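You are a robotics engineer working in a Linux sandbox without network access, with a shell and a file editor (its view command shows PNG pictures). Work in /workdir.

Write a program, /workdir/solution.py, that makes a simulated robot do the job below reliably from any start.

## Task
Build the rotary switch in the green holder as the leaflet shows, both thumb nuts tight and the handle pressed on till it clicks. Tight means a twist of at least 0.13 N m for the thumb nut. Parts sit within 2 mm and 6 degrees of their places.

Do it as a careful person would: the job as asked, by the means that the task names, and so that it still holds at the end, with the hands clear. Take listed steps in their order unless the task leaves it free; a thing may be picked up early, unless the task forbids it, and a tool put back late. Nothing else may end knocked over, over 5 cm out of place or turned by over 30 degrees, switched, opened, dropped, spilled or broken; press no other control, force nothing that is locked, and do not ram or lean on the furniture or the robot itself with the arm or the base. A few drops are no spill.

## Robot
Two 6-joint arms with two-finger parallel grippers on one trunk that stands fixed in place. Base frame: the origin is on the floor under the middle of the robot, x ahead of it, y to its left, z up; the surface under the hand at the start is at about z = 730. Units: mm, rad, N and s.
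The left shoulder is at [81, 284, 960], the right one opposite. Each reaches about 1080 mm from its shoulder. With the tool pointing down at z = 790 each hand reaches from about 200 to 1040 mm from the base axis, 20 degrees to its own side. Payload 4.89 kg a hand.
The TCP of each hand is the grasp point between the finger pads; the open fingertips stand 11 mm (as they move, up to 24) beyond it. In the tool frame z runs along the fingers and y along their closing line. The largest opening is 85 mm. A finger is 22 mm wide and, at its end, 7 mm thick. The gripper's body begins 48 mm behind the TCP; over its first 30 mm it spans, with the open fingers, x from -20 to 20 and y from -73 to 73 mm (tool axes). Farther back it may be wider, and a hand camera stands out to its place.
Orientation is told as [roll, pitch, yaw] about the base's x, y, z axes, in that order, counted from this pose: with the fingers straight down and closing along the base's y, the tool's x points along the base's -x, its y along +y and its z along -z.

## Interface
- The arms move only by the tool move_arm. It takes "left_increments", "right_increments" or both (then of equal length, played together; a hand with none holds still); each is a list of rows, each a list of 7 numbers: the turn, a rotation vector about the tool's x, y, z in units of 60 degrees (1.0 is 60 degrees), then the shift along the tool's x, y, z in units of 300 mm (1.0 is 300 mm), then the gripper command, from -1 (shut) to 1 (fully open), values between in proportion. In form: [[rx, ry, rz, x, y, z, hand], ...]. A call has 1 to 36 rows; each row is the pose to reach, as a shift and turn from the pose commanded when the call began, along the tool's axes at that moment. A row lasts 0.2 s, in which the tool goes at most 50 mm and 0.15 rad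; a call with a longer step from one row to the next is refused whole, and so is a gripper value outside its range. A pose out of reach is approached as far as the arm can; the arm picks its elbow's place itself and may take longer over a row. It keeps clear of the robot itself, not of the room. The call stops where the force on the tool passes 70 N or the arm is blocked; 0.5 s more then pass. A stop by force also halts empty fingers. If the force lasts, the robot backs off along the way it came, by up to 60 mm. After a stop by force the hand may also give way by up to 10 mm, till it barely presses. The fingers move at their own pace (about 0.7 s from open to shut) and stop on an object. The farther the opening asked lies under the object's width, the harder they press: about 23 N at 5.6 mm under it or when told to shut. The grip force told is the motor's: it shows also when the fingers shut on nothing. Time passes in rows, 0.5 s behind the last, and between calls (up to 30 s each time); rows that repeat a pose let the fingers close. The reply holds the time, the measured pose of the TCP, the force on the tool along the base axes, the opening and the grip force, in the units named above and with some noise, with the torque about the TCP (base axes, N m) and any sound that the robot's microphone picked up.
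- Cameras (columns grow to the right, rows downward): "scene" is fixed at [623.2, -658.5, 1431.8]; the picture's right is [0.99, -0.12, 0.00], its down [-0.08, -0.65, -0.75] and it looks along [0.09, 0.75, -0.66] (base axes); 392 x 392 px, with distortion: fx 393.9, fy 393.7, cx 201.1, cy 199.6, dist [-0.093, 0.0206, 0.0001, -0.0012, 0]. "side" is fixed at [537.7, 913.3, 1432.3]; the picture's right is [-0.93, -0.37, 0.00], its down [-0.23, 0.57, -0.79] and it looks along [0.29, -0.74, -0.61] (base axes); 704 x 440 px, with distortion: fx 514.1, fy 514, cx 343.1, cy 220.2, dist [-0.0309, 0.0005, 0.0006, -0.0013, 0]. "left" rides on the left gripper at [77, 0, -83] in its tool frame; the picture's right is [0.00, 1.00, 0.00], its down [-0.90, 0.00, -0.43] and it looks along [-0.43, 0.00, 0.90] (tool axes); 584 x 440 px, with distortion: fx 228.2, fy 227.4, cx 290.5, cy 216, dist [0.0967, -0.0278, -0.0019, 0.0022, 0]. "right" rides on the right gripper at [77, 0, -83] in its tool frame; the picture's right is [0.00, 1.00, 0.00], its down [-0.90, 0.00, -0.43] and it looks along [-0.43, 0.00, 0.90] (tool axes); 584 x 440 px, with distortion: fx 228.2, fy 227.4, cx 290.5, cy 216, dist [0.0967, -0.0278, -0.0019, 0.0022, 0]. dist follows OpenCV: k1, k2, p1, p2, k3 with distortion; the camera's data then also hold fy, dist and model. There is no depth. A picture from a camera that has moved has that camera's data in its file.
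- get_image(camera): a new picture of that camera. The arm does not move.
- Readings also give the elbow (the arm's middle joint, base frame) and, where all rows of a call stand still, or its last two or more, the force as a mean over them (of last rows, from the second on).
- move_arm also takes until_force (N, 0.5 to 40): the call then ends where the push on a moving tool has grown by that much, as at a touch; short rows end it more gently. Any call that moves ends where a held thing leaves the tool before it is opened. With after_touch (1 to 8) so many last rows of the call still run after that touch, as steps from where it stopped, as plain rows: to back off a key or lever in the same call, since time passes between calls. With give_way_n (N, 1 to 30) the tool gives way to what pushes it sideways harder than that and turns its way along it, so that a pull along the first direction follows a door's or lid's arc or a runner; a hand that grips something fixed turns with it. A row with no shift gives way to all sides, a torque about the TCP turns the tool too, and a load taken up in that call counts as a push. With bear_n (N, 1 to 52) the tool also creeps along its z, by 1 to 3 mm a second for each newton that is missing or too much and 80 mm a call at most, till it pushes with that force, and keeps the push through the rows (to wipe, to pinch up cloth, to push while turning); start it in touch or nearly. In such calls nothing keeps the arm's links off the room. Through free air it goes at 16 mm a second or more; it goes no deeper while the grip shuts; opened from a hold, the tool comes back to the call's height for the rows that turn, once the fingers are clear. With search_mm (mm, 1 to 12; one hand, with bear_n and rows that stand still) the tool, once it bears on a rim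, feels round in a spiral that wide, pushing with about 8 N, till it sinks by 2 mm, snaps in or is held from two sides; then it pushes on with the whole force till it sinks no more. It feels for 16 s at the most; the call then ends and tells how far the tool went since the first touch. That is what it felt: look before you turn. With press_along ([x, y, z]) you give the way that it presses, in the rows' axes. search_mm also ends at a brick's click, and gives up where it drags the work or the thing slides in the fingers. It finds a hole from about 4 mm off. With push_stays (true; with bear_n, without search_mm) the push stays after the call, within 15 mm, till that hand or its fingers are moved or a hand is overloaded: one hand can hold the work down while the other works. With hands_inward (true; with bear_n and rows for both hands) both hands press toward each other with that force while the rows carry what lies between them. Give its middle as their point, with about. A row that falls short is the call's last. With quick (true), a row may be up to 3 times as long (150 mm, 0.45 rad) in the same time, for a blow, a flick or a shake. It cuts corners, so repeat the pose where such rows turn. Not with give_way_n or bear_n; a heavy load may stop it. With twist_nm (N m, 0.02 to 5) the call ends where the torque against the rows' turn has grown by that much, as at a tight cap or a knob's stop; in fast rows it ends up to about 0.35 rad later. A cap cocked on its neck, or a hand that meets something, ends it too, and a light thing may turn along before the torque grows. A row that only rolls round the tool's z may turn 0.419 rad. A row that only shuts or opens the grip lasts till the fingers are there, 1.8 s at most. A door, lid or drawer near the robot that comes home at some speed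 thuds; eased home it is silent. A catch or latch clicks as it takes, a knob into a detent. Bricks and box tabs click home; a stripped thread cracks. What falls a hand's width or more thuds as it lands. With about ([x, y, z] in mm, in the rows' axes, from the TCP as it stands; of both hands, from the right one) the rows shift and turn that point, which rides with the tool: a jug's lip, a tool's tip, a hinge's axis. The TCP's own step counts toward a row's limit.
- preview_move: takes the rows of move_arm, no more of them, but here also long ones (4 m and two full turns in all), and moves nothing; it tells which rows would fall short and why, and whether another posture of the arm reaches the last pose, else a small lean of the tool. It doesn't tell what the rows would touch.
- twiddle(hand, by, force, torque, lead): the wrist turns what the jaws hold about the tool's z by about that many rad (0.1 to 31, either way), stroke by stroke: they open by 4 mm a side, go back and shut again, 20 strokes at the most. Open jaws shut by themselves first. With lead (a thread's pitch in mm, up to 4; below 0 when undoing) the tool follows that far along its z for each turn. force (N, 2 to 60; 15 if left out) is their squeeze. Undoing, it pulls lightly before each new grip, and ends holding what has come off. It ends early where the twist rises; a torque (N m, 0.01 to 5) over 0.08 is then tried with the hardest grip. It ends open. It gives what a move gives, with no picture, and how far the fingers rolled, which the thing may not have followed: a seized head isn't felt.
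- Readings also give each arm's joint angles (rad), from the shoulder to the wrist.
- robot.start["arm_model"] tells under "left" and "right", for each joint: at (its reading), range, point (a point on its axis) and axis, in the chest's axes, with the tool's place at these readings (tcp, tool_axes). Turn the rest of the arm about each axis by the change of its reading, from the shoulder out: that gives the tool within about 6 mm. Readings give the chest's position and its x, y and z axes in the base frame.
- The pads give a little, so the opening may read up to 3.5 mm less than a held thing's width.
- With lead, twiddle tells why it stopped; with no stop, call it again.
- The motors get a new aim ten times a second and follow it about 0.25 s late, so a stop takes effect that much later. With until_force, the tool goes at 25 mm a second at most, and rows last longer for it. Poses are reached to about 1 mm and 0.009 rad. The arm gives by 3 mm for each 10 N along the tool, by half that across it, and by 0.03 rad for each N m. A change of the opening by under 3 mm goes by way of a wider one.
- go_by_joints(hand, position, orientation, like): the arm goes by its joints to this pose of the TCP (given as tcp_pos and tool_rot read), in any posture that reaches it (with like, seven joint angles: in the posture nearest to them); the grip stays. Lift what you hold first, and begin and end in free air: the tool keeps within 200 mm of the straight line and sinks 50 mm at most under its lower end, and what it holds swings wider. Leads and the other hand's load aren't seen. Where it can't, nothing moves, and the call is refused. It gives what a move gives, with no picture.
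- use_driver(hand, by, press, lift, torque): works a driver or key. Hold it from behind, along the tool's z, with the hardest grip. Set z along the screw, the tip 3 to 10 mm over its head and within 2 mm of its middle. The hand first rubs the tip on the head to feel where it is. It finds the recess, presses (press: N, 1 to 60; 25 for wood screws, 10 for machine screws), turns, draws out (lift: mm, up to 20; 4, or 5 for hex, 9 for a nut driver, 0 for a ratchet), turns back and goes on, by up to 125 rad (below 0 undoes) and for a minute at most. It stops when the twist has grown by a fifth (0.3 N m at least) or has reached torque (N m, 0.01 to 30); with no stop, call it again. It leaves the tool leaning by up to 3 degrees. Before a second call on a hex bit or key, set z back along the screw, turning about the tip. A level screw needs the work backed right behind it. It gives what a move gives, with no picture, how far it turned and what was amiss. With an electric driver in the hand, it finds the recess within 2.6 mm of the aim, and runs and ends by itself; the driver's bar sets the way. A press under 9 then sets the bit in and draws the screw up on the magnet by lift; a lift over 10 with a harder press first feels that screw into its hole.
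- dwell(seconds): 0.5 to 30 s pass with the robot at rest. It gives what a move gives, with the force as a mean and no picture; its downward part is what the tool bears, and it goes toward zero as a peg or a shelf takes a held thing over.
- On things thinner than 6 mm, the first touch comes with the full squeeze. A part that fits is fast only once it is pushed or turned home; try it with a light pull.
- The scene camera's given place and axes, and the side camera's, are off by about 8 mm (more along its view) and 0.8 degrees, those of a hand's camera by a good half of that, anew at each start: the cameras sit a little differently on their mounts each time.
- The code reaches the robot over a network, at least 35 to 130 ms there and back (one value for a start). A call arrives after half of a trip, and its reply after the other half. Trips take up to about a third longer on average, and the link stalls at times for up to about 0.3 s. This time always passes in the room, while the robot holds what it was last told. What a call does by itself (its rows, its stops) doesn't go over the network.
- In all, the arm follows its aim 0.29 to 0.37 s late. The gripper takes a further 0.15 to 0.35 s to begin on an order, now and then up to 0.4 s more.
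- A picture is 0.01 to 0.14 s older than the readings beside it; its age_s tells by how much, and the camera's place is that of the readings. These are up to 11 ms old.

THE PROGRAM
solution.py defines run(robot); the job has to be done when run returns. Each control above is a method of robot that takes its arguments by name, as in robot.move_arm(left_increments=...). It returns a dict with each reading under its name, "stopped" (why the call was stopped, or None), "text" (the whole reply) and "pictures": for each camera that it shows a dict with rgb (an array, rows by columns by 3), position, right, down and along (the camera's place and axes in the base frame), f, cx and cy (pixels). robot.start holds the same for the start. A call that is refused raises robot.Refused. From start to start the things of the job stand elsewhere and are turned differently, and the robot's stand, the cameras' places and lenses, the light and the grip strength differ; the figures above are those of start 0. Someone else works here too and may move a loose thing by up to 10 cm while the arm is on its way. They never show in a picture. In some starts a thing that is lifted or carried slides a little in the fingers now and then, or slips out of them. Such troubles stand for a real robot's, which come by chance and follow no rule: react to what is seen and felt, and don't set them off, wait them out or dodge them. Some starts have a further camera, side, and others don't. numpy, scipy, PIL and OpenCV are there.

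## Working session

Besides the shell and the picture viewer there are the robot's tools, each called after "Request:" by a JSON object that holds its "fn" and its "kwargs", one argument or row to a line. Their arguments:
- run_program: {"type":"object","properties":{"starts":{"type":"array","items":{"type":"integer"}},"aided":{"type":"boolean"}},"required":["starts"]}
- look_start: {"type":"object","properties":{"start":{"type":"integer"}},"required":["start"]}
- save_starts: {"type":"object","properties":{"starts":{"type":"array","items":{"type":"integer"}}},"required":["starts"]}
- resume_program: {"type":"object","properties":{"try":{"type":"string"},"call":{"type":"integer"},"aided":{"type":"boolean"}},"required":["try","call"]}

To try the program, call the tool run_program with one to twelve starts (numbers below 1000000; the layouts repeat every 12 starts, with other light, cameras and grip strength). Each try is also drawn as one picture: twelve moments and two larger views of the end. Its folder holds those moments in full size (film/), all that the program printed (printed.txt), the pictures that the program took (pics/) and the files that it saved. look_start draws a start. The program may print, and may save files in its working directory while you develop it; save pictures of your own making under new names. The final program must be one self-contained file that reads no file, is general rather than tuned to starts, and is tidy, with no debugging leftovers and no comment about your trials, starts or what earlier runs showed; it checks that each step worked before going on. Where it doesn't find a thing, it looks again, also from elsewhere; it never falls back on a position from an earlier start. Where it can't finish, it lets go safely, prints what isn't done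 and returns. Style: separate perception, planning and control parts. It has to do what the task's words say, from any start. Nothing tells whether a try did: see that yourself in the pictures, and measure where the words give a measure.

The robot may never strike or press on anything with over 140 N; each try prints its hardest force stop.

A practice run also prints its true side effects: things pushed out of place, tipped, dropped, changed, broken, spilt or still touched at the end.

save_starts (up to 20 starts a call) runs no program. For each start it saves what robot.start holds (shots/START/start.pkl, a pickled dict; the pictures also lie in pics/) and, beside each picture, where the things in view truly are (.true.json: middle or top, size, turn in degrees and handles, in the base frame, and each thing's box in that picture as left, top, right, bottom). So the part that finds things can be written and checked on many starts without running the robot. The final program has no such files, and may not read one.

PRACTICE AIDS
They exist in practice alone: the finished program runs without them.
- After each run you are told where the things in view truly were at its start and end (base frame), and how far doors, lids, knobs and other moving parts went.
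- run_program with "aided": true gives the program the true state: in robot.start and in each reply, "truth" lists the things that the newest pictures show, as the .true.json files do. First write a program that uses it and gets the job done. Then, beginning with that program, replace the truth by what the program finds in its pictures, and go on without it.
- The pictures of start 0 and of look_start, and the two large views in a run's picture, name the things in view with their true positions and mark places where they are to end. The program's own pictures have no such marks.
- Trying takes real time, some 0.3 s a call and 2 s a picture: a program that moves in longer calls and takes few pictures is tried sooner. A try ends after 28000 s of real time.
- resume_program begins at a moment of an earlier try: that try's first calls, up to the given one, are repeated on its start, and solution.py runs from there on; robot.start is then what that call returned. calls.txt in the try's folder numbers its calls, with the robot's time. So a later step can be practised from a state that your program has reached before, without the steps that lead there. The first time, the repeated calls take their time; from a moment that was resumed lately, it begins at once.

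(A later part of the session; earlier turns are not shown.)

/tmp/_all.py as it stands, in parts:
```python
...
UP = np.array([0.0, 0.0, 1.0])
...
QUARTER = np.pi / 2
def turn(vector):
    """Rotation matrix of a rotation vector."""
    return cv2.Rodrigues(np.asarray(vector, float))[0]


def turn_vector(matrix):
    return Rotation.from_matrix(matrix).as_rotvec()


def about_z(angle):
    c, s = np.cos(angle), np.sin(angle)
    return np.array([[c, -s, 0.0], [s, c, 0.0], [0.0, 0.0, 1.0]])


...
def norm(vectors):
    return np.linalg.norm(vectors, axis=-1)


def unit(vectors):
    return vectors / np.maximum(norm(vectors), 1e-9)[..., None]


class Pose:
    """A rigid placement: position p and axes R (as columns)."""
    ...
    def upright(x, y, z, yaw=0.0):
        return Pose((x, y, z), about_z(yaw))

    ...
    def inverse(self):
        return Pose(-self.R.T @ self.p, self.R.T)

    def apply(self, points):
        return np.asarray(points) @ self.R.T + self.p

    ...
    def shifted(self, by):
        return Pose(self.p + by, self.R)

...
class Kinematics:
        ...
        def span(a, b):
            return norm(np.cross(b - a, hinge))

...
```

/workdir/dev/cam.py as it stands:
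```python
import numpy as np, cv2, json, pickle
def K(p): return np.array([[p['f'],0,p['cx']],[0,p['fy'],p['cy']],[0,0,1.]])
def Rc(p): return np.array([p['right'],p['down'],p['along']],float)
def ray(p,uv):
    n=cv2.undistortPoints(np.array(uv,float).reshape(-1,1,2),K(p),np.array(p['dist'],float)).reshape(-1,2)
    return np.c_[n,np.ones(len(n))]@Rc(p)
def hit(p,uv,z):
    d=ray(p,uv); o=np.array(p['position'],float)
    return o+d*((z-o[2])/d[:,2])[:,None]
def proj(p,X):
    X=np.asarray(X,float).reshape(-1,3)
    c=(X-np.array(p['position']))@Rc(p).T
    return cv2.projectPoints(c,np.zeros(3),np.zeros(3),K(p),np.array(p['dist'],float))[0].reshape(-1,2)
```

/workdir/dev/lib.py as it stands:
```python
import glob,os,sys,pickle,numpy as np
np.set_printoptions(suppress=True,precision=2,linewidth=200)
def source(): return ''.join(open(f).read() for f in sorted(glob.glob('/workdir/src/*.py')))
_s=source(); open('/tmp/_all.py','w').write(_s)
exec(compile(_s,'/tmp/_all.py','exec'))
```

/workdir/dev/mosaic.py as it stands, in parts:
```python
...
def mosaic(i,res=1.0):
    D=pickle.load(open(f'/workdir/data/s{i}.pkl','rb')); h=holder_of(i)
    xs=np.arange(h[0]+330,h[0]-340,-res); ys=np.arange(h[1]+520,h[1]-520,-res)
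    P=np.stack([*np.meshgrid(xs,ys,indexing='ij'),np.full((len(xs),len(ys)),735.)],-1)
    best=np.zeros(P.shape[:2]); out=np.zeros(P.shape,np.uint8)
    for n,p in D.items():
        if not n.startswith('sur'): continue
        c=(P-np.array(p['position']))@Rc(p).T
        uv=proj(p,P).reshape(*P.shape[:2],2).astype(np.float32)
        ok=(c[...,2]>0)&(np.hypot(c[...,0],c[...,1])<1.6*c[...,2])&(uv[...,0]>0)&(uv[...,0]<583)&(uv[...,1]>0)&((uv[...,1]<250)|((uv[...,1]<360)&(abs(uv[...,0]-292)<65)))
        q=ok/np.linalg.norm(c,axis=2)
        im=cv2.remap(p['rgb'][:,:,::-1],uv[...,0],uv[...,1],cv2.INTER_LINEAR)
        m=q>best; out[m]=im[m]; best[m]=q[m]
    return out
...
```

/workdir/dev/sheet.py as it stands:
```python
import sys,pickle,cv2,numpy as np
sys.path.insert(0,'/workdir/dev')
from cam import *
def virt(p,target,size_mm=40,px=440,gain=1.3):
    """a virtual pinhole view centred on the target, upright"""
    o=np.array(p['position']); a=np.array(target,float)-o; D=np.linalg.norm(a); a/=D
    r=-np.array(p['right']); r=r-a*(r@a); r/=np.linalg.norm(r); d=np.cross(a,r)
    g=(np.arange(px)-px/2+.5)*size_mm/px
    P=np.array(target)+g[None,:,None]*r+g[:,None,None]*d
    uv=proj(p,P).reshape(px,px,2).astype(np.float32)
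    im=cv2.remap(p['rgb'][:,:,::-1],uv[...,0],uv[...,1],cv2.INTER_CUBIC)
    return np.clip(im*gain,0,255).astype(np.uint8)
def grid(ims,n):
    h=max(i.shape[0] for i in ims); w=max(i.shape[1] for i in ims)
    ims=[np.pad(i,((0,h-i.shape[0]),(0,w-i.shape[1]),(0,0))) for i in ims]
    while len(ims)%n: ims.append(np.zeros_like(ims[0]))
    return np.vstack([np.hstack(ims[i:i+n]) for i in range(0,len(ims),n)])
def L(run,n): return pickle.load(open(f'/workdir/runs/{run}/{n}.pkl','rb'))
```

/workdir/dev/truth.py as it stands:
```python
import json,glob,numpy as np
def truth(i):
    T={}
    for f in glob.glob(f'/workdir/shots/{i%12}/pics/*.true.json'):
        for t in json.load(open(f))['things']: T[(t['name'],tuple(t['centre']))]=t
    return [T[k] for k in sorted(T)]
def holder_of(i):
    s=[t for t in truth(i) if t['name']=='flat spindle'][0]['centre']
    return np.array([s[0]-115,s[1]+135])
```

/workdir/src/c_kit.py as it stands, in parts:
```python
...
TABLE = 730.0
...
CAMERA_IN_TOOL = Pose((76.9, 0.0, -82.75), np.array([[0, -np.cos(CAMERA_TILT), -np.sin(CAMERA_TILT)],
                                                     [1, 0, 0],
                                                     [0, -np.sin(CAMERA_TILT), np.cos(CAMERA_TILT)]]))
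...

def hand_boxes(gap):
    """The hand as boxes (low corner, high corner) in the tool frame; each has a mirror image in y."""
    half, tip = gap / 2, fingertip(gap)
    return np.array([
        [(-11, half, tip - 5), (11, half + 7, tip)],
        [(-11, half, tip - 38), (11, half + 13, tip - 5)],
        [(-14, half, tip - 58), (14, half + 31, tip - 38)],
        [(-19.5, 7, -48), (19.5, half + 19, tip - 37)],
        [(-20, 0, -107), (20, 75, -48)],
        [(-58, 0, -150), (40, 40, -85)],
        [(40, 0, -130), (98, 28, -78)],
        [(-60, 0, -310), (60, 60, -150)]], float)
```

View /workdir/tmp/a.png

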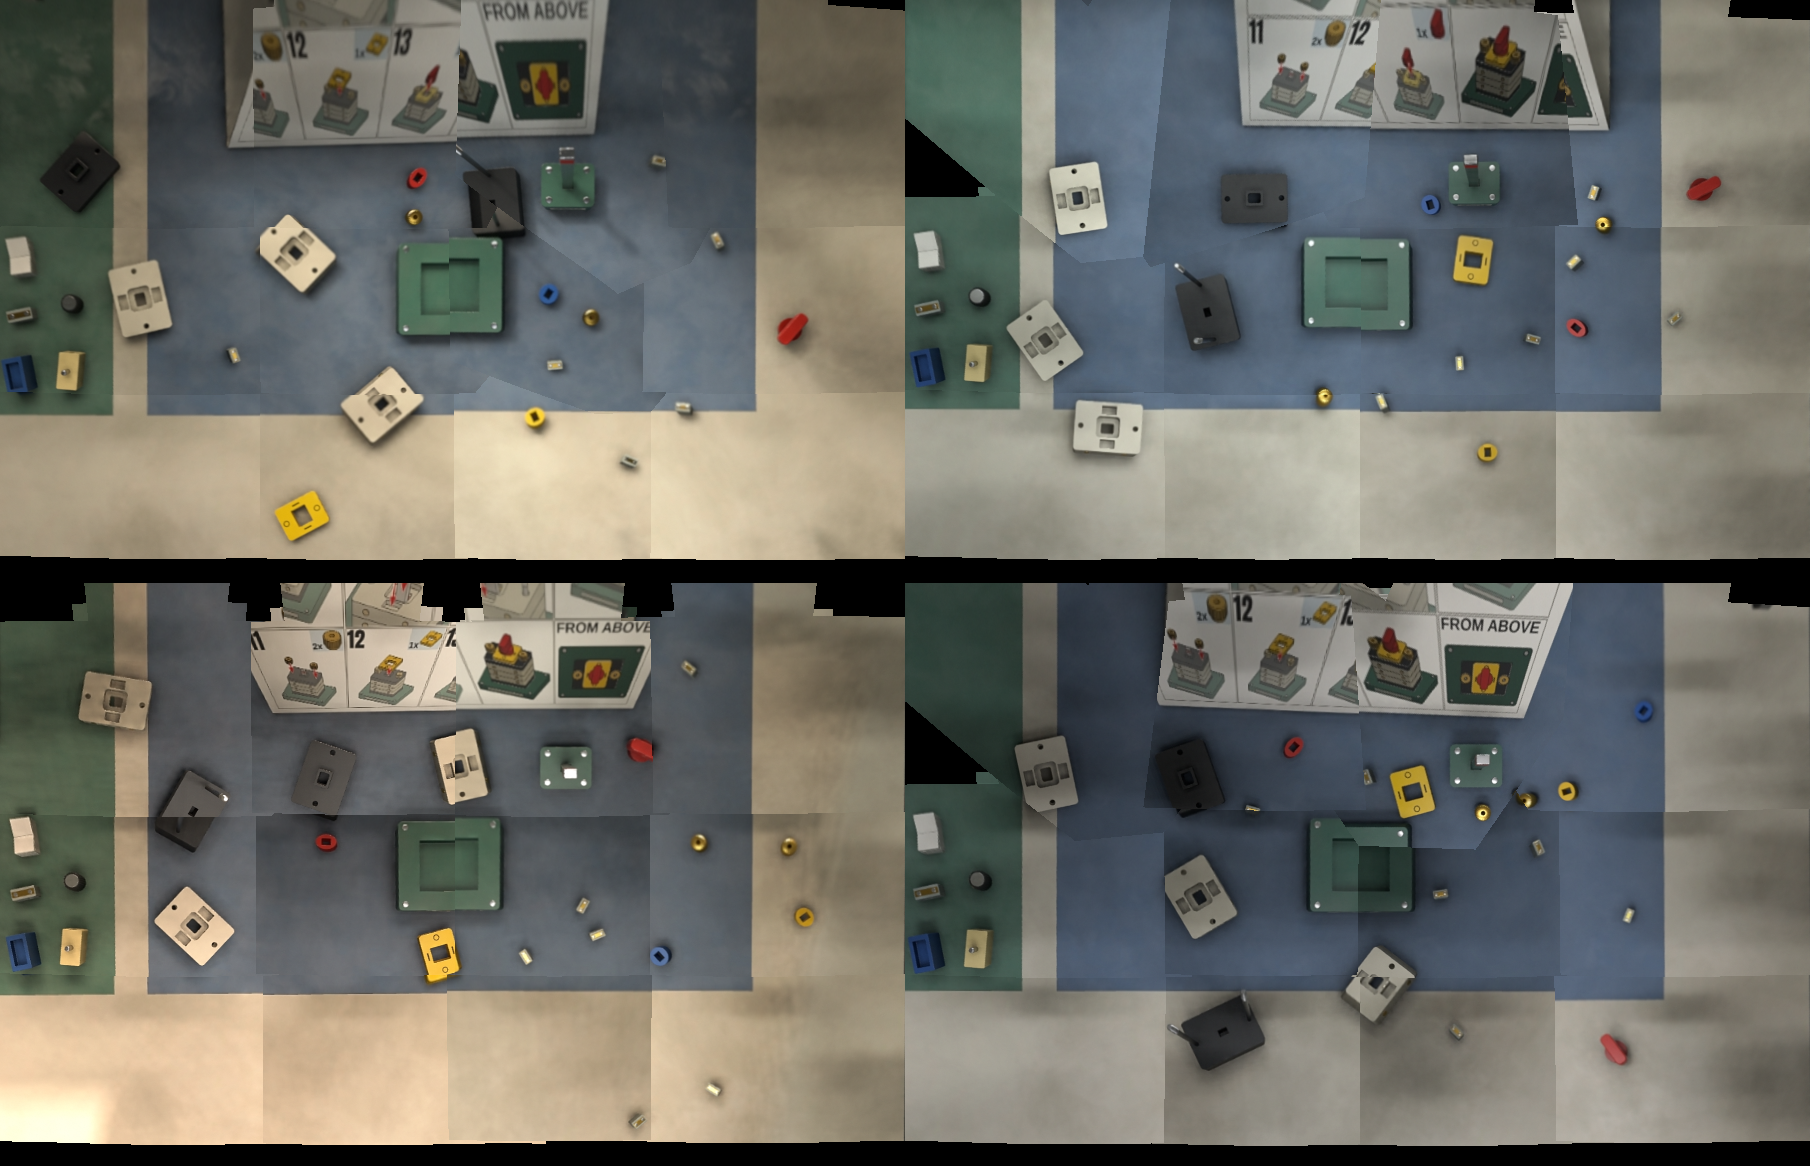

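```bash
cd /workdir/src
cat >> c_kit.py <<'E'

@dataclass(frozen=True)
class Prism:
    """An upright block or, if hollow, a recess. Its plan is a rounded rectangle or (radius None) an ellipse."""
    size: tuple
    span: tuple
    radius: float | None = 0.0
    at: tuple = (0.0, 0.0)
    hollow: bool = False
    trust: tuple = (1.0, 0.3, 0.6)      # how well its top edge, foot and flanks show in pictures

    def outline(self, spacing):
        """Points round the plan and their outward normals."""
        half = np.array(self.size) / 2
        if self.radius is None:
            angles = np.linspace(0, 2 * np.pi, max(8, int(np.pi * half.sum() / spacing)), endpoint=False)
            circle = np.c_[np.cos(angles), np.sin(angles)]
            return circle * half + self.at, unit(circle / half)
        points, normals = [], []
        for quadrant in range(4):
            a, b = half[::-1] if quadrant % 2 else half
            straight = b - max(self.radius, 0.7)
            along = np.linspace(-straight, straight, max(2, int(2 * straight / spacing) + 1))
            count = int(self.radius * QUARTER / spacing)
            angles = (np.arange(count) + 0.5) / max(count, 1) * QUARTER
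            arc = np.c_[np.cos(angles), np.sin(angles)]
            flat = about_z(quadrant * QUARTER)[:2, :2].T
            points += [np.c_[np.full(len(along), a), along] @ flat, ((a, b) + (arc - 1) * self.radius) @ flat]
            normals += [np.tile(flat[0], (len(along), 1)), arc @ flat]
        return np.concatenate(points) + self.at, np.concatenate(normals)

    def covers(self, points, margin=0.0):
        """Which points lie within the plan, grown by the margin."""
        x, y = np.abs(points[..., 0] - self.at[0]), np.abs(points[..., 1] - self.at[1])
        a, b = self.size[0] / 2 + margin, self.size[1] / 2 + margin
        if self.radius is None:
            return (x / a) ** 2 + (y / b) ** 2 <= 1
        r = self.radius
        return np.maximum(x - a + r, 0) ** 2 + np.maximum(y - b + r, 0) ** 2 <= r * r


def recess(size, span, radius=0.0, at=(0.0, 0.0), floor=0.0, rim=1.0):
    return Prism(size, span, radius, at, True, (rim, floor, 0.0))


def mark(size, z, radius=0.0, at=(0.0, 0.0), trust=1.0):
    """Something flat on a face, which shows by its outline only."""
    return Prism(size, (z - 0.01, z), radius, at, True, (trust, 0.0, 0.0))


class Shape:
    """A thing as prisms in its own frame, whose origin is the middle of its underside."""

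    def __init__(self, name, colour, prisms, symmetry=np.pi):
        self.name, self.colour, self.prisms, self.symmetry = name, colour, prisms, symmetry
        self.blocks = [p for p in prisms if not p.hollow]
        self.height = max(p.span[1] for p in self.blocks)
        self.radius = max(norm(p.outline(1.0)[0]).max() for p in self.blocks)
        self.spacing = float(np.clip(self.radius / 16, 0.9, 3.0))
        rims = [(p, *p.outline(self.spacing), z, trust) for p in prisms
                for z, trust in zip(p.span[::-1], p.trust) if trust]
        self.rim_points = np.concatenate([np.c_[xy, np.full(len(xy), z)] for _, xy, _, z, _ in rims])
        self.rim_tangents = np.concatenate([np.c_[-n[:, 1], n[:, 0], np.zeros(len(n))] for _, _, n, _, _ in rims])
        self.rim_trust = np.concatenate([np.full(len(xy), trust) for _, xy, _, _, trust in rims])
        self.flanks = [(p, p.outline(0.4)[0]) for p in self.blocks if p.trust[2]]
        self.skin = self._skin()
        self.face = self._face()

    def _skin(self):
        """Points over the outside, for keeping clear of it."""
        rings = []
        for block in self.blocks:
            outline = block.outline(3.0)[0]
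            for z in np.linspace(*block.span, 2 + int(np.diff(block.span)[0] / 8)):
                rings.append(np.c_[outline, np.full(len(outline), z)])
            top = self._grid(block, 6.0)
            rings.append(top[block.covers(top)])
        return np.concatenate(rings)

    def _face(self):
        """Points on the first block's top, away from edges, where its colour shows."""
        block = self.prisms[0]
        top = self._grid(block, self.spacing * 1.3)
        keep = block.covers(top, -1.0)
        for other in self.prisms[1:]:
            if other.span[1] >= block.span[1] > other.span[0] - 0.1 and other.span[1] - other.span[0] > 0.1:
                keep &= ~other.covers(top, 1.0)
        return top[keep]

    @staticmethod
    def _grid(block, step):
        x, y = (np.arange(-int(s / 2 / step), int(s / 2 / step) + 1) * step + c for s, c in zip(block.size, block.at))
        return np.array([(a, b, block.span[1]) for a, b in product(x, y)])

    def solid(self, points, margin=0.0):
        inside = np.zeros(points.shape[:-1], bool)
        for prism in self.prisms:
            grow = -margin if prism.hollow else margin
            within = (points[..., 2] > prism.span[0]) & (points[..., 2] < prism.span[1]) & prism.covers(points, grow)
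            inside = inside & ~within if prism.hollow else inside | within
        return inside

    def hides(self, points, eye, margin=-0.15):
        """Which points this shape hides from the eye; all in its own frame."""
        levels = np.unique([z + d for p in self.prisms for z in p.span for d in (-0.05, 0.4)]
                           + list(np.arange(2.0, self.height, 4.0)))
        rise = np.maximum(eye[2] - points[:, 2], 1e-3)
        share = (levels[levels < min(self.height, eye[2])] - points[:, 2:]) / rise[:, None]
        on_ray = points[:, None] + share[..., None] * (eye - points)[:, None]
        return (self.solid(on_ray, margin) & (share * rise[:, None] > 0.1)).any(1)

    def edges(self, eye):
        """Points on the edges that show from the eye, their tangents and how far each is trusted."""
        points, tangents, trust = [self.rim_points], [self.rim_tangents], [self.rim_trust]
        for block, outline in self.flanks:
            to_middle, to_outline = np.array(block.at) - eye[:2], outline - eye[:2]
            if block.covers(eye, 2.0):
                continue
            bearing = np.arctan2(to_outline @ (-to_middle[1], to_middle[0]), to_outline @ to_middle)
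            z = np.arange(block.span[0] + 1.5, block.span[1] - 1, self.spacing * 1.5)
            for index in (bearing.argmin(), bearing.argmax()):
                points.append(np.c_[np.tile(outline[index], (len(z), 1)), z])
                tangents.append(np.tile(UP, (len(z), 1)))
                trust.append(np.full(len(z), block.trust[2]))
        points, tangents, trust = map(np.concatenate, (points, tangents, trust))
        seen = ~self.hides(points, eye)
        return points[seen], tangents[seen], trust[seen]


ROD_OFFSET = 31.0
BRIDGE_OFFSET = 19.0
SIDES = (-1, 1)


def rod_holes(height):
    return [recess((6.3, 6.3), (0, height), None, (s * ROD_OFFSET, 0)) for s in SIDES]


def cam(name, colour, size):
    return Shape(name, colour, [Prism(size, (0, 10.8), None), recess((10.6, 7.6), (0, 10.8))])


HOLDER = Shape('holder', 'green', [
    Prism((124, 100), (0, 17.7), 5, trust=(1, 0.1, 0.3)), recess((77, 57), (10, 17.7), floor=0.3),
    *[mark((6.5, 6.5), 18.5, None, (x * 55, y * 43), 0.3) for x in SIDES for y in SIDES]])
STAND = Shape('spindle stand', 'green', [Prism((60, 50), (0, 22), 5), recess((11, 8), (4, 22), rim=0.2)])
SPINDLE = Shape('spindle', 'steel', [Prism((10, 7), (0, 87), trust=(0.5, 0.0, 1.0))])
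REAR_PLATE = Shape('rear plate', 'black', [
    Prism((76, 56), (0, 17.7), 4), recess((10.6, 7.6), (8, 17.7)),
    *[Prism((5, 5), (17.7, 81), None, (s * ROD_OFFSET, 0), trust=(0.2, 0, 0.7)) for s in SIDES]])
DECK = Shape('deck', 'ivory', [
    Prism((76, 56), (0, 14.7), 3.6), *rod_holes(14.7),
    *[recess((17, 10), (10.5, 14.7), at=(0, s * BRIDGE_OFFSET)) for s in SIDES],
    recess((26, 24), (10.5, 14.7), 4), recess((15, 12), (0, 10.5), 2)])
FRONT_PLATE = Shape('front plate', 'black', [
    Prism((76, 56), (0, 10.7), 4), *rod_holes(10.7),
    Prism((20, 17), (10.7, 16.8), trust=(0.7, 0.2, 0.3)), recess((14, 11), (0, 16.8), 2)])
MARKING_PLATE = Shape('marking plate', 'yellow', [Prism((40, 52), (0, 7.7), 4), recess((21, 18), (0, 7.7))])
RED_CAM = cam('red cam', 'red', (24, 17))
YELLOW_CAM = cam('yellow cam', 'yellow', (19, 22))
BLUE_CAM = cam('blue cam', 'blue', (22, 20))
BRIDGE = Shape('bridge', 'contact', [Prism((16, 9), (0, 10), 1), mark((14, 5), 10.3, trust=0.5)])
NUT = Shape('thumb nut', 'brass', [Prism((17.6, 17.6), (0, 11), None), recess((5.2, 5.2), (0, 11), None)], 0)
HANDLE = Shape('handle', 'red', [Prism((38, 12), (9.5, 25), 4, trust=(1, 0.2, 0.6)),
                                 Prism((25.5, 25.5), (0, 9.5), None, trust=(0.6, 0.3, 0.6))])

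E
cat > d_perception.py <<'E'

# ======================================================================================
# Perception
# ======================================================================================

class CameraMount:
    """What is learnt about one hand camera: where it really sits, and the offset of its told place."""

    def __init__(self):
        self.correction = Pose()
        self.offset = np.zeros(3)


class View:
    """One picture with its camera. A hand camera's view also knows the hand, which hides part of it."""

    def __init__(self, picture, mount=None, gap=None):
        self.rgb = picture['rgb'].astype(np.float32)
        self.focal = np.array([picture['f'], picture.get('fy', picture['f'])])
        self.centre = np.array([picture['cx'], picture['cy']])
        self.distortion = np.array(picture.get('dist', np.zeros(5)), float)
        axes = Rotation.from_matrix(np.array([picture[k] for k in ('right', 'down', 'along')], float).T)
        self.told = Pose(picture['position'], axes.as_matrix())
        self.mount, self.gap = mount or CameraMount(), gap
        self.limit = np.array(self.rgb.shape[1::-1]) - 1
        self._directions = None

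    @property
    def camera(self):
        return self.told.shifted(-self.mount.offset) @ self.mount.correction

    @property
    def tool(self):
        return self.told.shifted(-self.mount.offset) @ CAMERA_IN_TOOL.inverse()

    def project(self, points):
        """Pixels of the points; far outside the picture for those out of view."""
        local = self.camera.local(points)
        depth = np.maximum(local[..., 2], 1e-3)
        x, y = local[..., 0] / depth, local[..., 1] / depth
        k1, k2, p1, p2, _ = self.distortion
        r2 = x * x + y * y
        gain = 1 + r2 * (k1 + r2 * k2)
        pixels = np.stack([x * gain + 2 * p1 * x * y + p2 * (r2 + 2 * x * x),
                           y * gain + 2 * p2 * x * y + p1 * (r2 + 2 * y * y)], -1) * self.focal + self.centre
        pixels[r2 > 2.6] = -1000
        return pixels

    def slopes(self, points):
        """Pixels of the points, and how they move (2 by 3) with each point."""
        pixels = self.project(points[:, None] + np.r_[np.zeros((1, 3)), np.eye(3) * 0.1])
        return pixels[:, 0], (pixels[:, 1:] - pixels[:, :1]).transpose(0, 2, 1) / 0.1

    def shows(self, points, border=3):
        """Which points lie in the picture and are not behind the hand."""
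        pixels = self.project(points)
        shown = ((pixels >= border) & (pixels <= self.limit - border)).all(-1)
        if self.gap is None:
            return shown
        eye = (CAMERA_IN_TOOL @ self.mount.correction).p
        rays = self.tool.local(points[shown]) - eye
        rays[np.abs(rays) < 1e-6] = 1e-6
        boxes = hand_boxes(self.gap)[:FINGER_BOXES] + np.array([[-1.0], [1.0]]) * 0.8
        hidden = np.zeros(len(rays), bool)
        for mirror in SIDES:
            flip = np.array([1, mirror, 1])
            for box in boxes:
                ends = (box[:, None] - eye * flip) / (rays * flip)
                hidden |= ends.min(0).max(1) < np.minimum(ends.max(0).min(1), 1.0)
        shown[shown] = ~hidden
        return shown

    def sample(self, pixels, interpolation=cv2.INTER_LINEAR):
        pixels = pixels.astype(np.float32)
        return cv2.remap(self.rgb, pixels[..., 0], pixels[..., 1], interpolation, borderMode=cv2.BORDER_REPLICATE)

    def from_above(self, middle, size, step):
        """The level square round middle, redrawn as seen from above: colours, points and where it is seen."""
        offsets = np.arange(-size / 2, size / 2, step)
        points = middle + np.stack([*np.meshgrid(offsets, offsets), np.zeros((len(offsets),) * 2)], -1)
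        coarse = self.shows(points[::4, ::4]).astype(np.uint8)
        seen = np.kron(coarse, np.ones((4, 4), np.uint8))[:len(offsets), :len(offsets)]
        return self.sample(self.project(points)), points, cv2.erode(seen, np.ones((5, 5))) > 0

    @property
    def directions(self):
        if self._directions is None:
            self._directions = edge_directions(self.rgb)
        return self._directions


def log_colour(rgb):
    return np.log(rgb + 25)


def edge_directions(rgb):
    """Per pixel, twice the angle of the colour gradient as a complex number, near 1 in size on clear edges."""
    smooth = cv2.GaussianBlur(log_colour(rgb), (0, 0), 0.7)
    gradient = (cv2.Scharr(smooth, -1, 1, 0) + 1j * cv2.Scharr(smooth, -1, 0, 1)) / 32
    energy = (np.abs(gradient) ** 2).sum(2)
    floor = 0.03 ** 2 + 4 * np.median(energy) + 0.5 * cv2.GaussianBlur(energy, (0, 0), 2.0)
    return ((gradient ** 2).sum(2) / (energy + floor)).astype(np.complex64)


def picture_edges(view, shape, pose, cover=()):
    """The shape's edges that the view shows: points, pixels, their slopes, unit normals and trust."""
    eye = view.camera.p
    points, tangents, trust = shape.edges(pose.local(eye))
    points, tangents = pose.apply(points), tangents @ pose.R.T
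    whole = trust.sum()
    keep = view.shows(points)
    for other, where in cover:
        keep &= ~other.hides(where.local(points), where.local(eye), 1.0)
    pixels, slopes = view.slopes(points[keep])
    tangents = np.einsum('nij,nj->ni', slopes, tangents[keep])
    trust = trust[keep] / whole * np.clip(norm(tangents) / norm(slopes[:, 0]), 0, 1)
    return points[keep], pixels, slopes, unit(tangents)[:, ::-1] * (1, -1), trust


def agreement(view, edges, shifts):
    """How well the picture's edges run along the given ones, for each shift of them: 0 to nearly 1."""
    _, pixels, slopes, normals, trust = edges
    moved = pixels[:, :, None].astype(np.float32) + slopes.astype(np.float32) @ shifts.T.astype(np.float32)
    column, row = (np.clip(moved[:, i] + 0.5, 0, view.limit[i]).astype(np.int32) for i in (0, 1))
    wanted = (normals[:, 0] - 1j * normals[:, 1]) ** 2 * trust
    return (wanted.astype(np.complex64) @ view.directions[row, column]).real / max(trust.sum(), 0.45)


def search(view, shape, guess, reach, turn_by=np.pi, cover=()):
    """Tries all level shifts and turns round the guess. Returns the best pose and its agreement."""
    step = max(0.6, 1.1 * norm(guess.p - view.camera.p) / view.focal[0])
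    count = int(np.ceil(reach / step))
    shifts = np.array([(x, y, 0) for x, y in product(np.arange(-count, count + 1) * step, repeat=2)]) @ guess.R.T
    turn_by = min(turn_by, shape.symmetry / 2)
    count = int(np.ceil(turn_by * shape.radius / step / 2.2))
    best, best_score = guess, -1.0
    for angle in np.arange(-count, count + 1) * turn_by / max(count, 1):
        pose = guess @ Pose(R=about_z(angle))
        scores = agreement(view, picture_edges(view, shape, pose, cover), shifts)
        if scores.max() > best_score:
            best, best_score = pose.shifted(shifts[scores.argmax()]), scores.max()
    return best, best_score


def measure_edges(view, shape, pose, reach, cover=()):
    """Looks across each edge for its true place. Returns points, px per mm of each, misses in px, weights."""
    points, pixels, slopes, normals, trust = picture_edges(view, shape, pose, cover)
    if not len(points):
        return points, points, trust, trust
    across = np.arange(-reach - 1, reach + 1.01, 0.5)
    line = pixels[:, None] + across[:, None] * normals[:, None]
    along = (normals[:, ::-1] * (1, -1))[:, None]
    profile = sum(view.sample(line + k * along, cv2.INTER_CUBIC) for k in (-0.8, 0, 0.8)) / 3
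    step, across = norm(profile[:, 2:] - profile[:, :-2]), across[2:-2]
    peak = (step[:, 1:-1] >= step[:, 2:]) & (step[:, 1:-1] > step[:, :-2])
    index = (step[:, 1:-1] * peak * np.exp(-(across / reach) ** 2)).argmax(1)
    rows = np.arange(len(points))
    before, at, after = (step[rows, index + k] for k in range(3))
    miss = across[index] + 0.25 * np.clip((before - after) / np.minimum(before - 2 * at + after, -1e-6), -1, 1)
    contrast = np.clip(at / (5 + 0.08 * profile.mean((1, 2))), 0, 1) * peak[rows, index]
    return points, np.einsum('ni,nij->nj', normals, slopes), miss, trust * contrast ** 2


def robust_step(jacobian, miss, weight, spread, so_far, scale):
    """The change of the unknowns that explains the misses best, outliers set aside, given their spreads."""
    change = np.zeros(len(spread))
    stiffness = np.diag(np.asarray(spread, float) ** -2)
    for _ in range(5):
        pull = jacobian.T * (400 * weight / (1 + ((miss - jacobian @ change) / scale) ** 2))
        change = np.linalg.solve(pull @ jacobian + stiffness, pull @ miss - stiffness @ so_far)
    return change


def pose_jacobian(points, gains, pose):
    """How the misses change as the points shift and turn with the pose, along its own axes."""
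    return np.c_[gains @ pose.R, np.cross(points - pose.p, gains) @ pose.R]


def nudged(pose, change):
    return pose @ Pose(change[:3], turn(change[3:]))


FIXED = 1e-5
ON_LEVEL = (5, 5, FIXED, FIXED, FIXED, 0.3)


def refine(views, shape, pose, spread=ON_LEVEL, cover=(), reaches=(2.5, 2, 1.5, 1.5)):
    """Fits the shape's edges to the views. Returns the pose and its mean agreement."""
    total = np.zeros(6)
    for reach in reaches:
        points, gains, miss, weight = map(np.concatenate, zip(*(measure_edges(v, shape, pose, reach, cover)
                                                                for v in views)))
        change = robust_step(pose_jacobian(points, gains, pose), miss, weight, spread, total, reach * 0.3)
        pose, total = nudged(pose, change), total + change
    return pose, float(np.mean([agreement(v, picture_edges(v, shape, pose, cover), np.zeros((1, 3)))
                                for v in views]))


def calibrate(views, shape, guess):
    """Finds the mount of the views' camera from one fixed thing seen from all round. Returns its pose and fit."""
    mount = views[0].mount
    found = [search(view, shape, guess, 24, 0.12) for view in views]
    sightings = [(view, refine([view], shape, pose)[0]) for view, (pose, score) in zip(views, found) if score > 0.15]
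    if len(sightings) < 4:
        return guess, 0.0
    views = [view for view, _ in sightings]
    spread = (20, 20, FIXED, FIXED, FIXED, 0.3, 6, 6, 6, 0.012, 0.012, 0.012)
    targets = []
    for view, pose in sightings:
        points, pixels, _, normals, trust = picture_edges(view, shape, pose)
        targets.append((pose.local(points), pixels, normals, trust))

    def against_sightings(view, pose):
        local, wanted, normals, trust = targets[views.index(view)]
        pixels, slopes = view.slopes(pose.apply(local))
        return pose.apply(local), np.einsum('ni,nij->nj', normals, slopes), ((wanted - pixels) * normals).sum(1), trust

    pose, total = guess, np.zeros(12)
    for scale in (20, 5, 2, -3, -2.5, -2, -1.5, -1.5):
        rows = []
        for view in views:
            points, gains, miss, weight = (against_sightings(view, pose) if scale > 0
                                           else measure_edges(view, shape, pose, -scale))
            rows.append((np.c_[pose_jacobian(points, gains, pose), -pose_jacobian(points, gains, view.camera)],
                         miss, weight))
        change = robust_step(*map(np.concatenate, zip(*rows)), spread, total, abs(scale) * 0.3)
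        pose, mount.correction = nudged(pose, change[:6]), nudged(mount.correction, change[6:])
        total += change
    return refine(views, shape, pose)

E
python - <<'E'
import re
s=open('/workdir/src/c_kit.py').read()
s=s.replace("def hand_boxes(gap):","FINGER_BOXES = 5\n\n\ndef hand_boxes(gap):")
open('/workdir/src/c_kit.py','w').write(s)
E
cat > /workdir/dev/off.py <<'E'
import sys; sys.path.insert(0,'/workdir/dev')
from lib import *
from truth import truth,holder_of
from sheet import grid
import time
def load(i,f=None):
    D=pickle.load(open(f or f'/workdir/data/s{i}.pkl','rb')); M={s:CameraMount() for s in ('left','right')}; V={}
    for n,p in D.items():
        side='left' if 'left' in n else 'right' if 'right' in n else p.get('side')
        V[n]=View(p,M[side],p['gap']) if side else View(p)
        V[n].side=side; V[n].raw=p
    for s in M:
        d=[v.tool.p-v.raw['tcp'] for v in V.values() if v.side==s]
        if d: M[s].offset=np.median(d,0); M[s].scatter=np.std(d,0)
    return V,M
def calibrated(i):
    V,M=load(i); C=pickle.load(open('/workdir/data/cal.pkl','rb'))[i]
    for s in M: M[s].correction=Pose(*C[s][0])
    return V,M,Pose(*C['left'][1])
def overlay(v,items,px=300,gain=1.4,cover=(),pad=1.3,dots=True):
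    uv=np.concatenate([picture_edges(v,s,p,cover)[1] for s,p in items])
    if not len(uv): return np.zeros((px,px,3),np.uint8)
    c=(uv.min(0)+uv.max(0))/2; s=px/((uv.max(0)-uv.min(0)).max()*pad+4); A=np.array([[s,0,px/2-s*c[0]],[0,s,px/2-s*c[1]]])
    im=np.clip(cv2.warpAffine(v.rgb[:,:,::-1].copy(),A,(px,px),flags=cv2.INTER_CUBIC)*gain,0,255).astype(np.uint8)
    if dots:
      for q in uv@A[:,:2].T+A[:,2]: cv2.circle(im,(int(q[0]*16),int(q[1]*16)),12,(255,0,255),-1,cv2.LINE_AA,4)
    return np.ascontiguousarray(im[::-1,::-1])
def label(im,t): cv2.putText(im,t,(3,13),0,.45,(0,255,255),1,cv2.LINE_AA); return im
def save(ims,n,name='a'): cv2.imwrite(f'/workdir/tmp/{name}.png',grid(ims,n))
E
cat > /workdir/dev/t_cal.py <<'E'
from off import *
C={};ims=[]
for i in range(12):
    V,M=load(i); h=holder_of(i); C[i]={}
    for s in M:
        t=time.time(); vs=[v for n,v in V.items() if n.startswith('cal_'+s)]
        pose,sc=calibrate(vs,HOLDER,Pose.upright(h[0]+3,h[1]-4,TABLE,QUARTER+.02))
        E=M[s].correction; C[i][s]=((E.p,E.R),(pose.p,pose.R))
        print(i,s.ljust(5),pose.p[:2]-h,round(np.degrees(pose.yaw),2),round(sc,2),'E',E.p,turn_vector(E.R)*1e3,'b',M[s].offset,M[s].scatter,'%.1fs'%(time.time()-t))
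        if i<2 and s=='left': ims+=[overlay(v,[(HOLDER,pose)],450,pad=1.1) for v in vs[:4]]
pickle.dump(C,open('/workdir/data/cal.pkl','wb')); save(ims,4)
E
cd /workdir/dev; python t_cal.py
```

```text
0 left  [ 0.09 -0.08] 90.01 0.67 E [-0.88  5.67  1.25] [ 5.72 -2.66 -1.66] b [-0.23  0.24 -0.03] [0.14 0.15 0.16] 2.0s
0 right [ 0.11 -0.12] 89.97 0.69 E [-0.34  0.77  6.16] [ 1.82  1.57 -4.01] b [ 0.38  0.83 -0.01] [0.15 0.17 0.14] 1.7s
1 left  [ 0.01 -0.04] 89.9 0.7 E [ 1.55 -0.47 -6.6 ] [ 3.75 -8.59 -0.57] b [0.31 0.17 0.04] [0.16 0.14 0.17] 1.6s
1 right [ 0.   -0.02] 90.03 0.72 E [ 0.45  1.05 -2.92] [ 1.05 -7.32  2.22] b [ 0.67 -0.51  0.09] [0.22 0.15 0.17] 1.6s
2 left  [ 0.16 -0.1 ] 89.97 0.69 E [-0.5   0.03 -7.03] [ 1.09 -3.87  7.8 ] b [-0.12  0.52 -0.11] [0.13 0.14 0.16] 1.2s
2 right [ 0.22 -0.13] 90.04 0.67 E [-6.78 -1.13 -1.18] [ 5.31 10.53 -3.41] b [ 1.01  0.69 -0.11] [0.14 0.1  0.16] 1.5s
3 left  [0.16 0.14] 89.94 0.66 E [ 3.42 -3.06  1.83] [0.7  1.48 1.15] b [ 0.   -0.03  0.06] [0.15 0.1  0.16] 1.3s
3 right [0.11 0.28] 90.09 0.64 E [ 3.08  5.75 -8.68] [0.65 0.5  6.19] b [-0.79 -0.09 -0.01] [0.18 0.11 0.21] 1.5s
4 left  [-0.02  0.05] 89.94 0.65 E [  2.25   4.01 -11.05] [-8.5   5.39 -2.15] b [-0.21 -0.35  0.06] [0.16 0.17 0.1 ] 1.3s
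4 right [-0.1  -0.01] 90.0 0.7 E [-6.91  0.95  5.33] [  2.54   1.42 -11.47] b [-0.93  0.02 -0.04] [0.18 0.16 0.12] 1.2s
5 left  [-0.05  0.1 ] 89.93 0.68 E [-2.11  3.31  2.16] [-3.74  6.29 -5.08] b [-0.11 -0.52 -0.06] [0.17 0.12 0.16] 1.3s
5 right [-0.17 -0.08] 90.05 0.71 E [0.35 0.04 4.32] [-2.27 -5.21 -1.97] b [-1.05 -0.47 -0.03] [0.14 0.14 0.12] 1.3s
6 left  [0.01 0.04] 89.9 0.67 E [-0.    1.86 -2.15] [ 1.69 -3.36  5.65] b [ 0.21 -0.25 -0.04] [0.14 0.2  0.1 ] 1.5s
6 right [-1.17  0.05] 90.05 0.67 E [  2.28   1.01 -12.18] [ 1.84  8.66 -1.3 ] b [ 1.28 -1.17 -2.66] [0.95 0.61 0.24] 1.4s
7 left  [ 0.46 -0.27] 89.92 0.65 E [ 4.87 -0.46 -7.41] [-2.    1.42 -5.67] b [0.05 0.54 0.01] [0.12 0.19 0.23] 1.5s
7 right [ 0.41 -0.23] 90.04 0.65 E [ 2.79 -2.35  6.06] [-13.5   -5.09   1.99] b [1.25 0.83 0.04] [0.16 0.16 0.2 ] 1.6s
8 left  [-0.05  0.11] 89.95 0.69 E [-5.66 -1.59  0.75] [-7.83  2.07  3.64] b [-0.24 -0.17  0.01] [0.13 0.14 0.21] 1.6s
8 right [0.88 0.34] 90.1 0.7 E [0.66 7.37 0.31] [-7.02 -1.01 -0.57] b [-1.65  0.42 -0.45] [0.64 0.72 0.17] 1.6s
9 left  [ 0.04 -0.32] 90.0 0.71 E [-3.54 -5.55  6.27] [3.42 3.55 1.72] b [ 0.2  -0.07  0.06] [0.1  0.08 0.16] 1.3s
9 right [ 0.15 -0.17] 90.01 0.68 E [-6.97 -3.02  2.6 ] [-4.25 -1.88  0.45] b [ 0.62 -0.84  0.07] [0.16 0.17 0.14] 1.3s
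10 left  [0.04 0.02] 89.95 0.7 E [-0.12 -0.27  8.97] [-2.75  3.67 -5.44] b [-0.15 -0.28  0.04] [0.21 0.22 0.13] 1.3s
10 right [ 0.1  -0.01] 90.0 0.7 E [ 3.97  0.56 -3.91] [-0.48  0.93 -2.61] b [-0.76  0.11  0.08] [0.22 0.22 0.16] 1.6s
11 left  [ 0.23 -0.04] 89.97 0.72 E [ 0.32  0.91 -2.94] [-8.11  1.11  4.02] b [0.18 0.27 0.11] [0.14 0.17 0.14] 1.6s
11 right [ 0.2  -0.03] 90.08 0.71 E [ 4.67 -2.03 -5.29] [ -1.25   4.81 -10.08] b [1.03 0.1  0.01] [0.16 0.13 0.11] 1.3s
```

View /workdir/tmp/a.png

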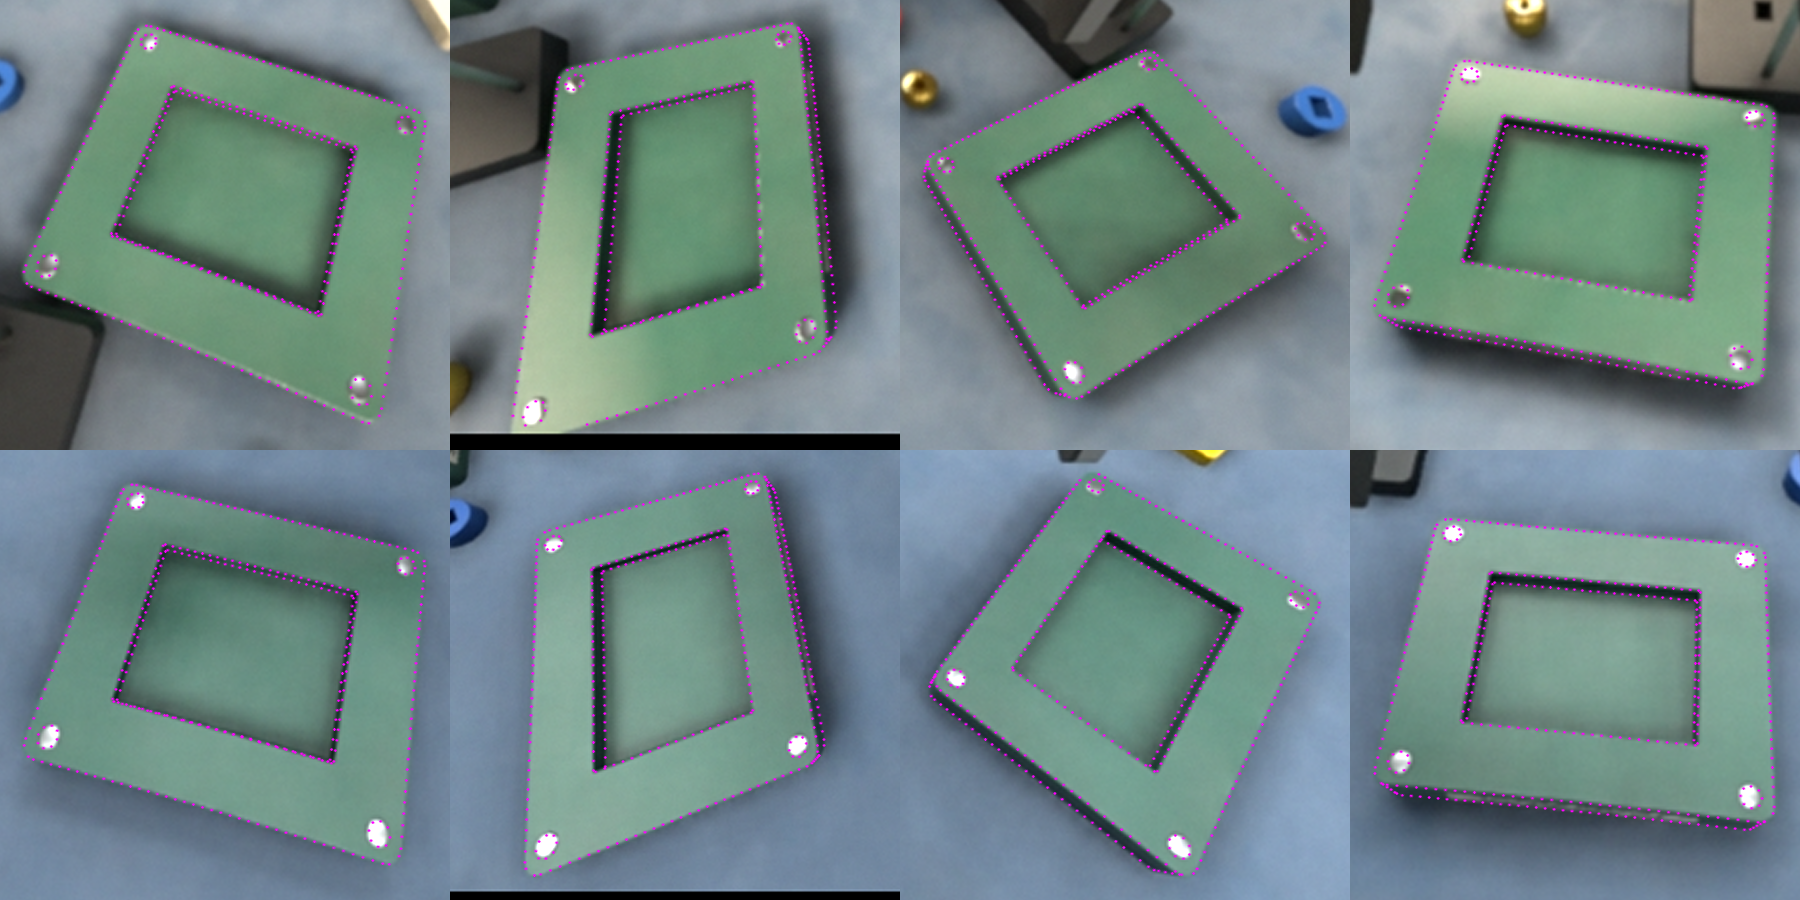

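```bash
cd /workdir/dev; cat > /tmp/t.py <<'E'
from off import *
for i in range(12):
    V,M=load(i)
    for s in M:
        vs=[v for v in V.values() if v.side==s]
        Rm=Rotation.from_matrix([v.raw['R'].T@v.told.R for v in vs]).mean().as_matrix()
        A=np.concatenate([np.c_[np.eye(3),v.told.R@Rm.T] for v in vs]); y=np.concatenate([v.told.p-v.raw['tcp'] for v in vs])
        x=np.linalg.solve(A.T@A+np.diag([.01,.01,1,0,0,0]),A.T@y)
        print(i,s[0],x,(A@x-y).std().round(2),turn_vector(CAMERA_IN_TOOL.R.T@Rm)*1e3,vs[0].focal,vs[0].centre,vs[0].distortion[:2],vs[0].rgb.shape)
E
PYTHONPATH=. python /tmp/t.py
```

```text
Traceback (most recent call last):
  File "/tmp/t.py", line 1, in <module>
    from off import *
  File "/workdir/dev/off.py", line 2, in <module>
    from lib import *
  File "/workdir/dev/lib.py", line 5, in <module>
    exec(compile(_s,'/tmp/_all.py','exec'))
    ~~~~^^^^^^^^^^^^^^^^^^^^^^^^^^^^^^^^^^^
  File "/tmp/_all.py", line 10, in <module>
    import cv2
ModuleNotFoundError: No module named 'cv2'
```

```bash
cd /workdir/dev; echo $PYTHONPATH; cp /tmp/t.py t_tmp.py; python t_tmp.py
```

```text
0 l [ -0.21   0.25  -0.05  76.94   0.07 -82.8 ] 0.15 [-0.36 -0.28  1.02] [228.2 227.4] [290.5 216. ] [ 0.1  -0.03] (440, 584, 3)
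0 r [  0.4    0.83  -0.05  76.85   0.05 -82.74] 0.15 [-0.26 -0.42  1.  ] [228.2 227.4] [290.5 216. ] [ 0.1  -0.03] (440, 584, 3)
1 l [  0.29   0.19  -0.04  76.89  -0.01 -82.81] 0.15 [-0.49 -0.31  0.64] [228.2 227.4] [290.5 216. ] [ 0.1  -0.03] (440, 584, 3)
1 r [  0.63  -0.5   -0.03  76.9   -0.01 -82.89] 0.18 [-0.07 -0.19  0.91] [228.2 227.4] [290.5 216. ] [ 0.1  -0.03] (440, 584, 3)
2 l [ -0.12   0.46   0.02  76.84   0.03 -82.67] 0.14 [ 0.13  0.3  -0.39] [228.2 227.4] [290.5 216. ] [ 0.1  -0.03] (440, 584, 3)
2 r [  1.04   0.63  -0.03  76.87   0.04 -82.66] 0.13 [ 0.02  0.02 -0.6 ] [228.2 227.4] [290.5 216. ] [ 0.1  -0.03] (440, 584, 3)
3 l [ -0.01  -0.03  -0.01  76.95  -0.16 -82.8 ] 0.14 [-0.59  1.42  0.53] [228.2 227.4] [290.5 216. ] [ 0.1  -0.03] (440, 584, 3)
3 r [ -0.8   -0.05   0.02  76.91  -0.1  -82.75] 0.17 [-0.27  0.58  0.39] [228.2 227.4] [290.5 216. ] [ 0.1  -0.03] (440, 584, 3)
4 l [ -0.31  -0.2   -0.01  76.81  -0.05 -82.79] 0.09 [-0.29 -0.8   1.96] [228.2 227.4] [290.5 216. ] [ 0.1  -0.03] (440, 584, 3)
4 r [ -0.94   0.11  -0.06  76.9    0.04 -82.74] 0.14 [-0.07 -0.98  2.08] [228.2 227.4] [290.5 216. ] [ 0.1  -0.03] (440, 584, 3)
5 l [ -0.09  -0.46  -0.02  76.87   0.11 -82.74] 0.15 [ 0.11 -0.83  0.72] [228.2 227.4] [290.5 216. ] [ 0.1  -0.03] (440, 584, 3)
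5 r [ -1.08  -0.46  -0.02  76.88   0.02 -82.66] 0.13 [-0.5  -0.43  0.92] [228.2 227.4] [290.5 216. ] [ 0.1  -0.03] (440, 584, 3)
6 l [  0.14  -0.19  -0.04  76.73   0.08 -82.76] 0.14 [ 0.49 -1.13  1.47] [228.2 227.4] [290.5 216. ] [ 0.1  -0.03] (440, 584, 3)
6 r [  0.06  -1.    -0.06  75.59  -0.06 -80.14] 0.16 [ 0.1  -0.46  1.25] [228.2 227.4] [290.5 216. ] [ 0.1  -0.03] (440, 584, 3)
7 l [  0.07   0.41  -0.01  76.99   0.01 -82.68] 0.18 [-1.24  0.31 -0.5 ] [228.2 227.4] [290.5 216. ] [ 0.1  -0.03] (440, 584, 3)
7 r [  1.23   0.8   -0.01  76.97  -0.06 -82.63] 0.17 [-1.39  0.29 -0.31] [228.2 227.4] [290.5 216. ] [ 0.1  -0.03] (440, 584, 3)
8 l [ -0.26  -0.08  -0.08  76.9    0.02 -82.84] 0.16 [-0.3  -0.66  0.78] [228.2 227.4] [290.5 216. ] [ 0.1  -0.03] (440, 584, 3)
8 r [ -0.73   0.61  -0.03  78.08  -0.04 -82.29] 0.16 [-0.56 -0.4   0.99] [228.2 227.4] [290.5 216. ] [ 0.1  -0.03] (440, 584, 3)
9 l [  0.22  -0.06   0.02  76.92   0.23 -82.81] 0.11 [-0.2  -2.13  1.43] [228.2 227.4] [290.5 216. ] [ 0.1  -0.03] (440, 584, 3)
9 r [  0.56  -0.7   -0.07  76.85   0.08 -82.83] 0.13 [-0.45 -1.66  0.97] [228.2 227.4] [290.5 216. ] [ 0.1  -0.03] (440, 584, 3)
10 l [ -0.09  -0.2   -0.09  77.07   0.03 -82.88] 0.15 [-0.09 -1.29  1.68] [228.2 227.4] [290.5 216. ] [ 0.1  -0.03] (440, 584, 3)
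10 r [ -0.81   0.18  -0.01  76.95   0.06 -82.8 ] 0.18 [-0.18 -1.44  2.18] [228.2 227.4] [290.5 216. ] [ 0.1  -0.03] (440, 584, 3)
11 l [  0.19   0.34  -0.04  76.89  -0.03 -82.86] 0.14 [-0.27 -0.4   1.05] [228.2 227.4] [290.5 216. ] [ 0.1  -0.03] (440, 584, 3)
11 r [  1.     0.19  -0.03  76.9   -0.04 -82.75] 0.12 [-0.6  -0.46  0.72] [228.2 227.4] [290.5 216. ] [ 0.1  -0.03] (440, 584, 3)
```

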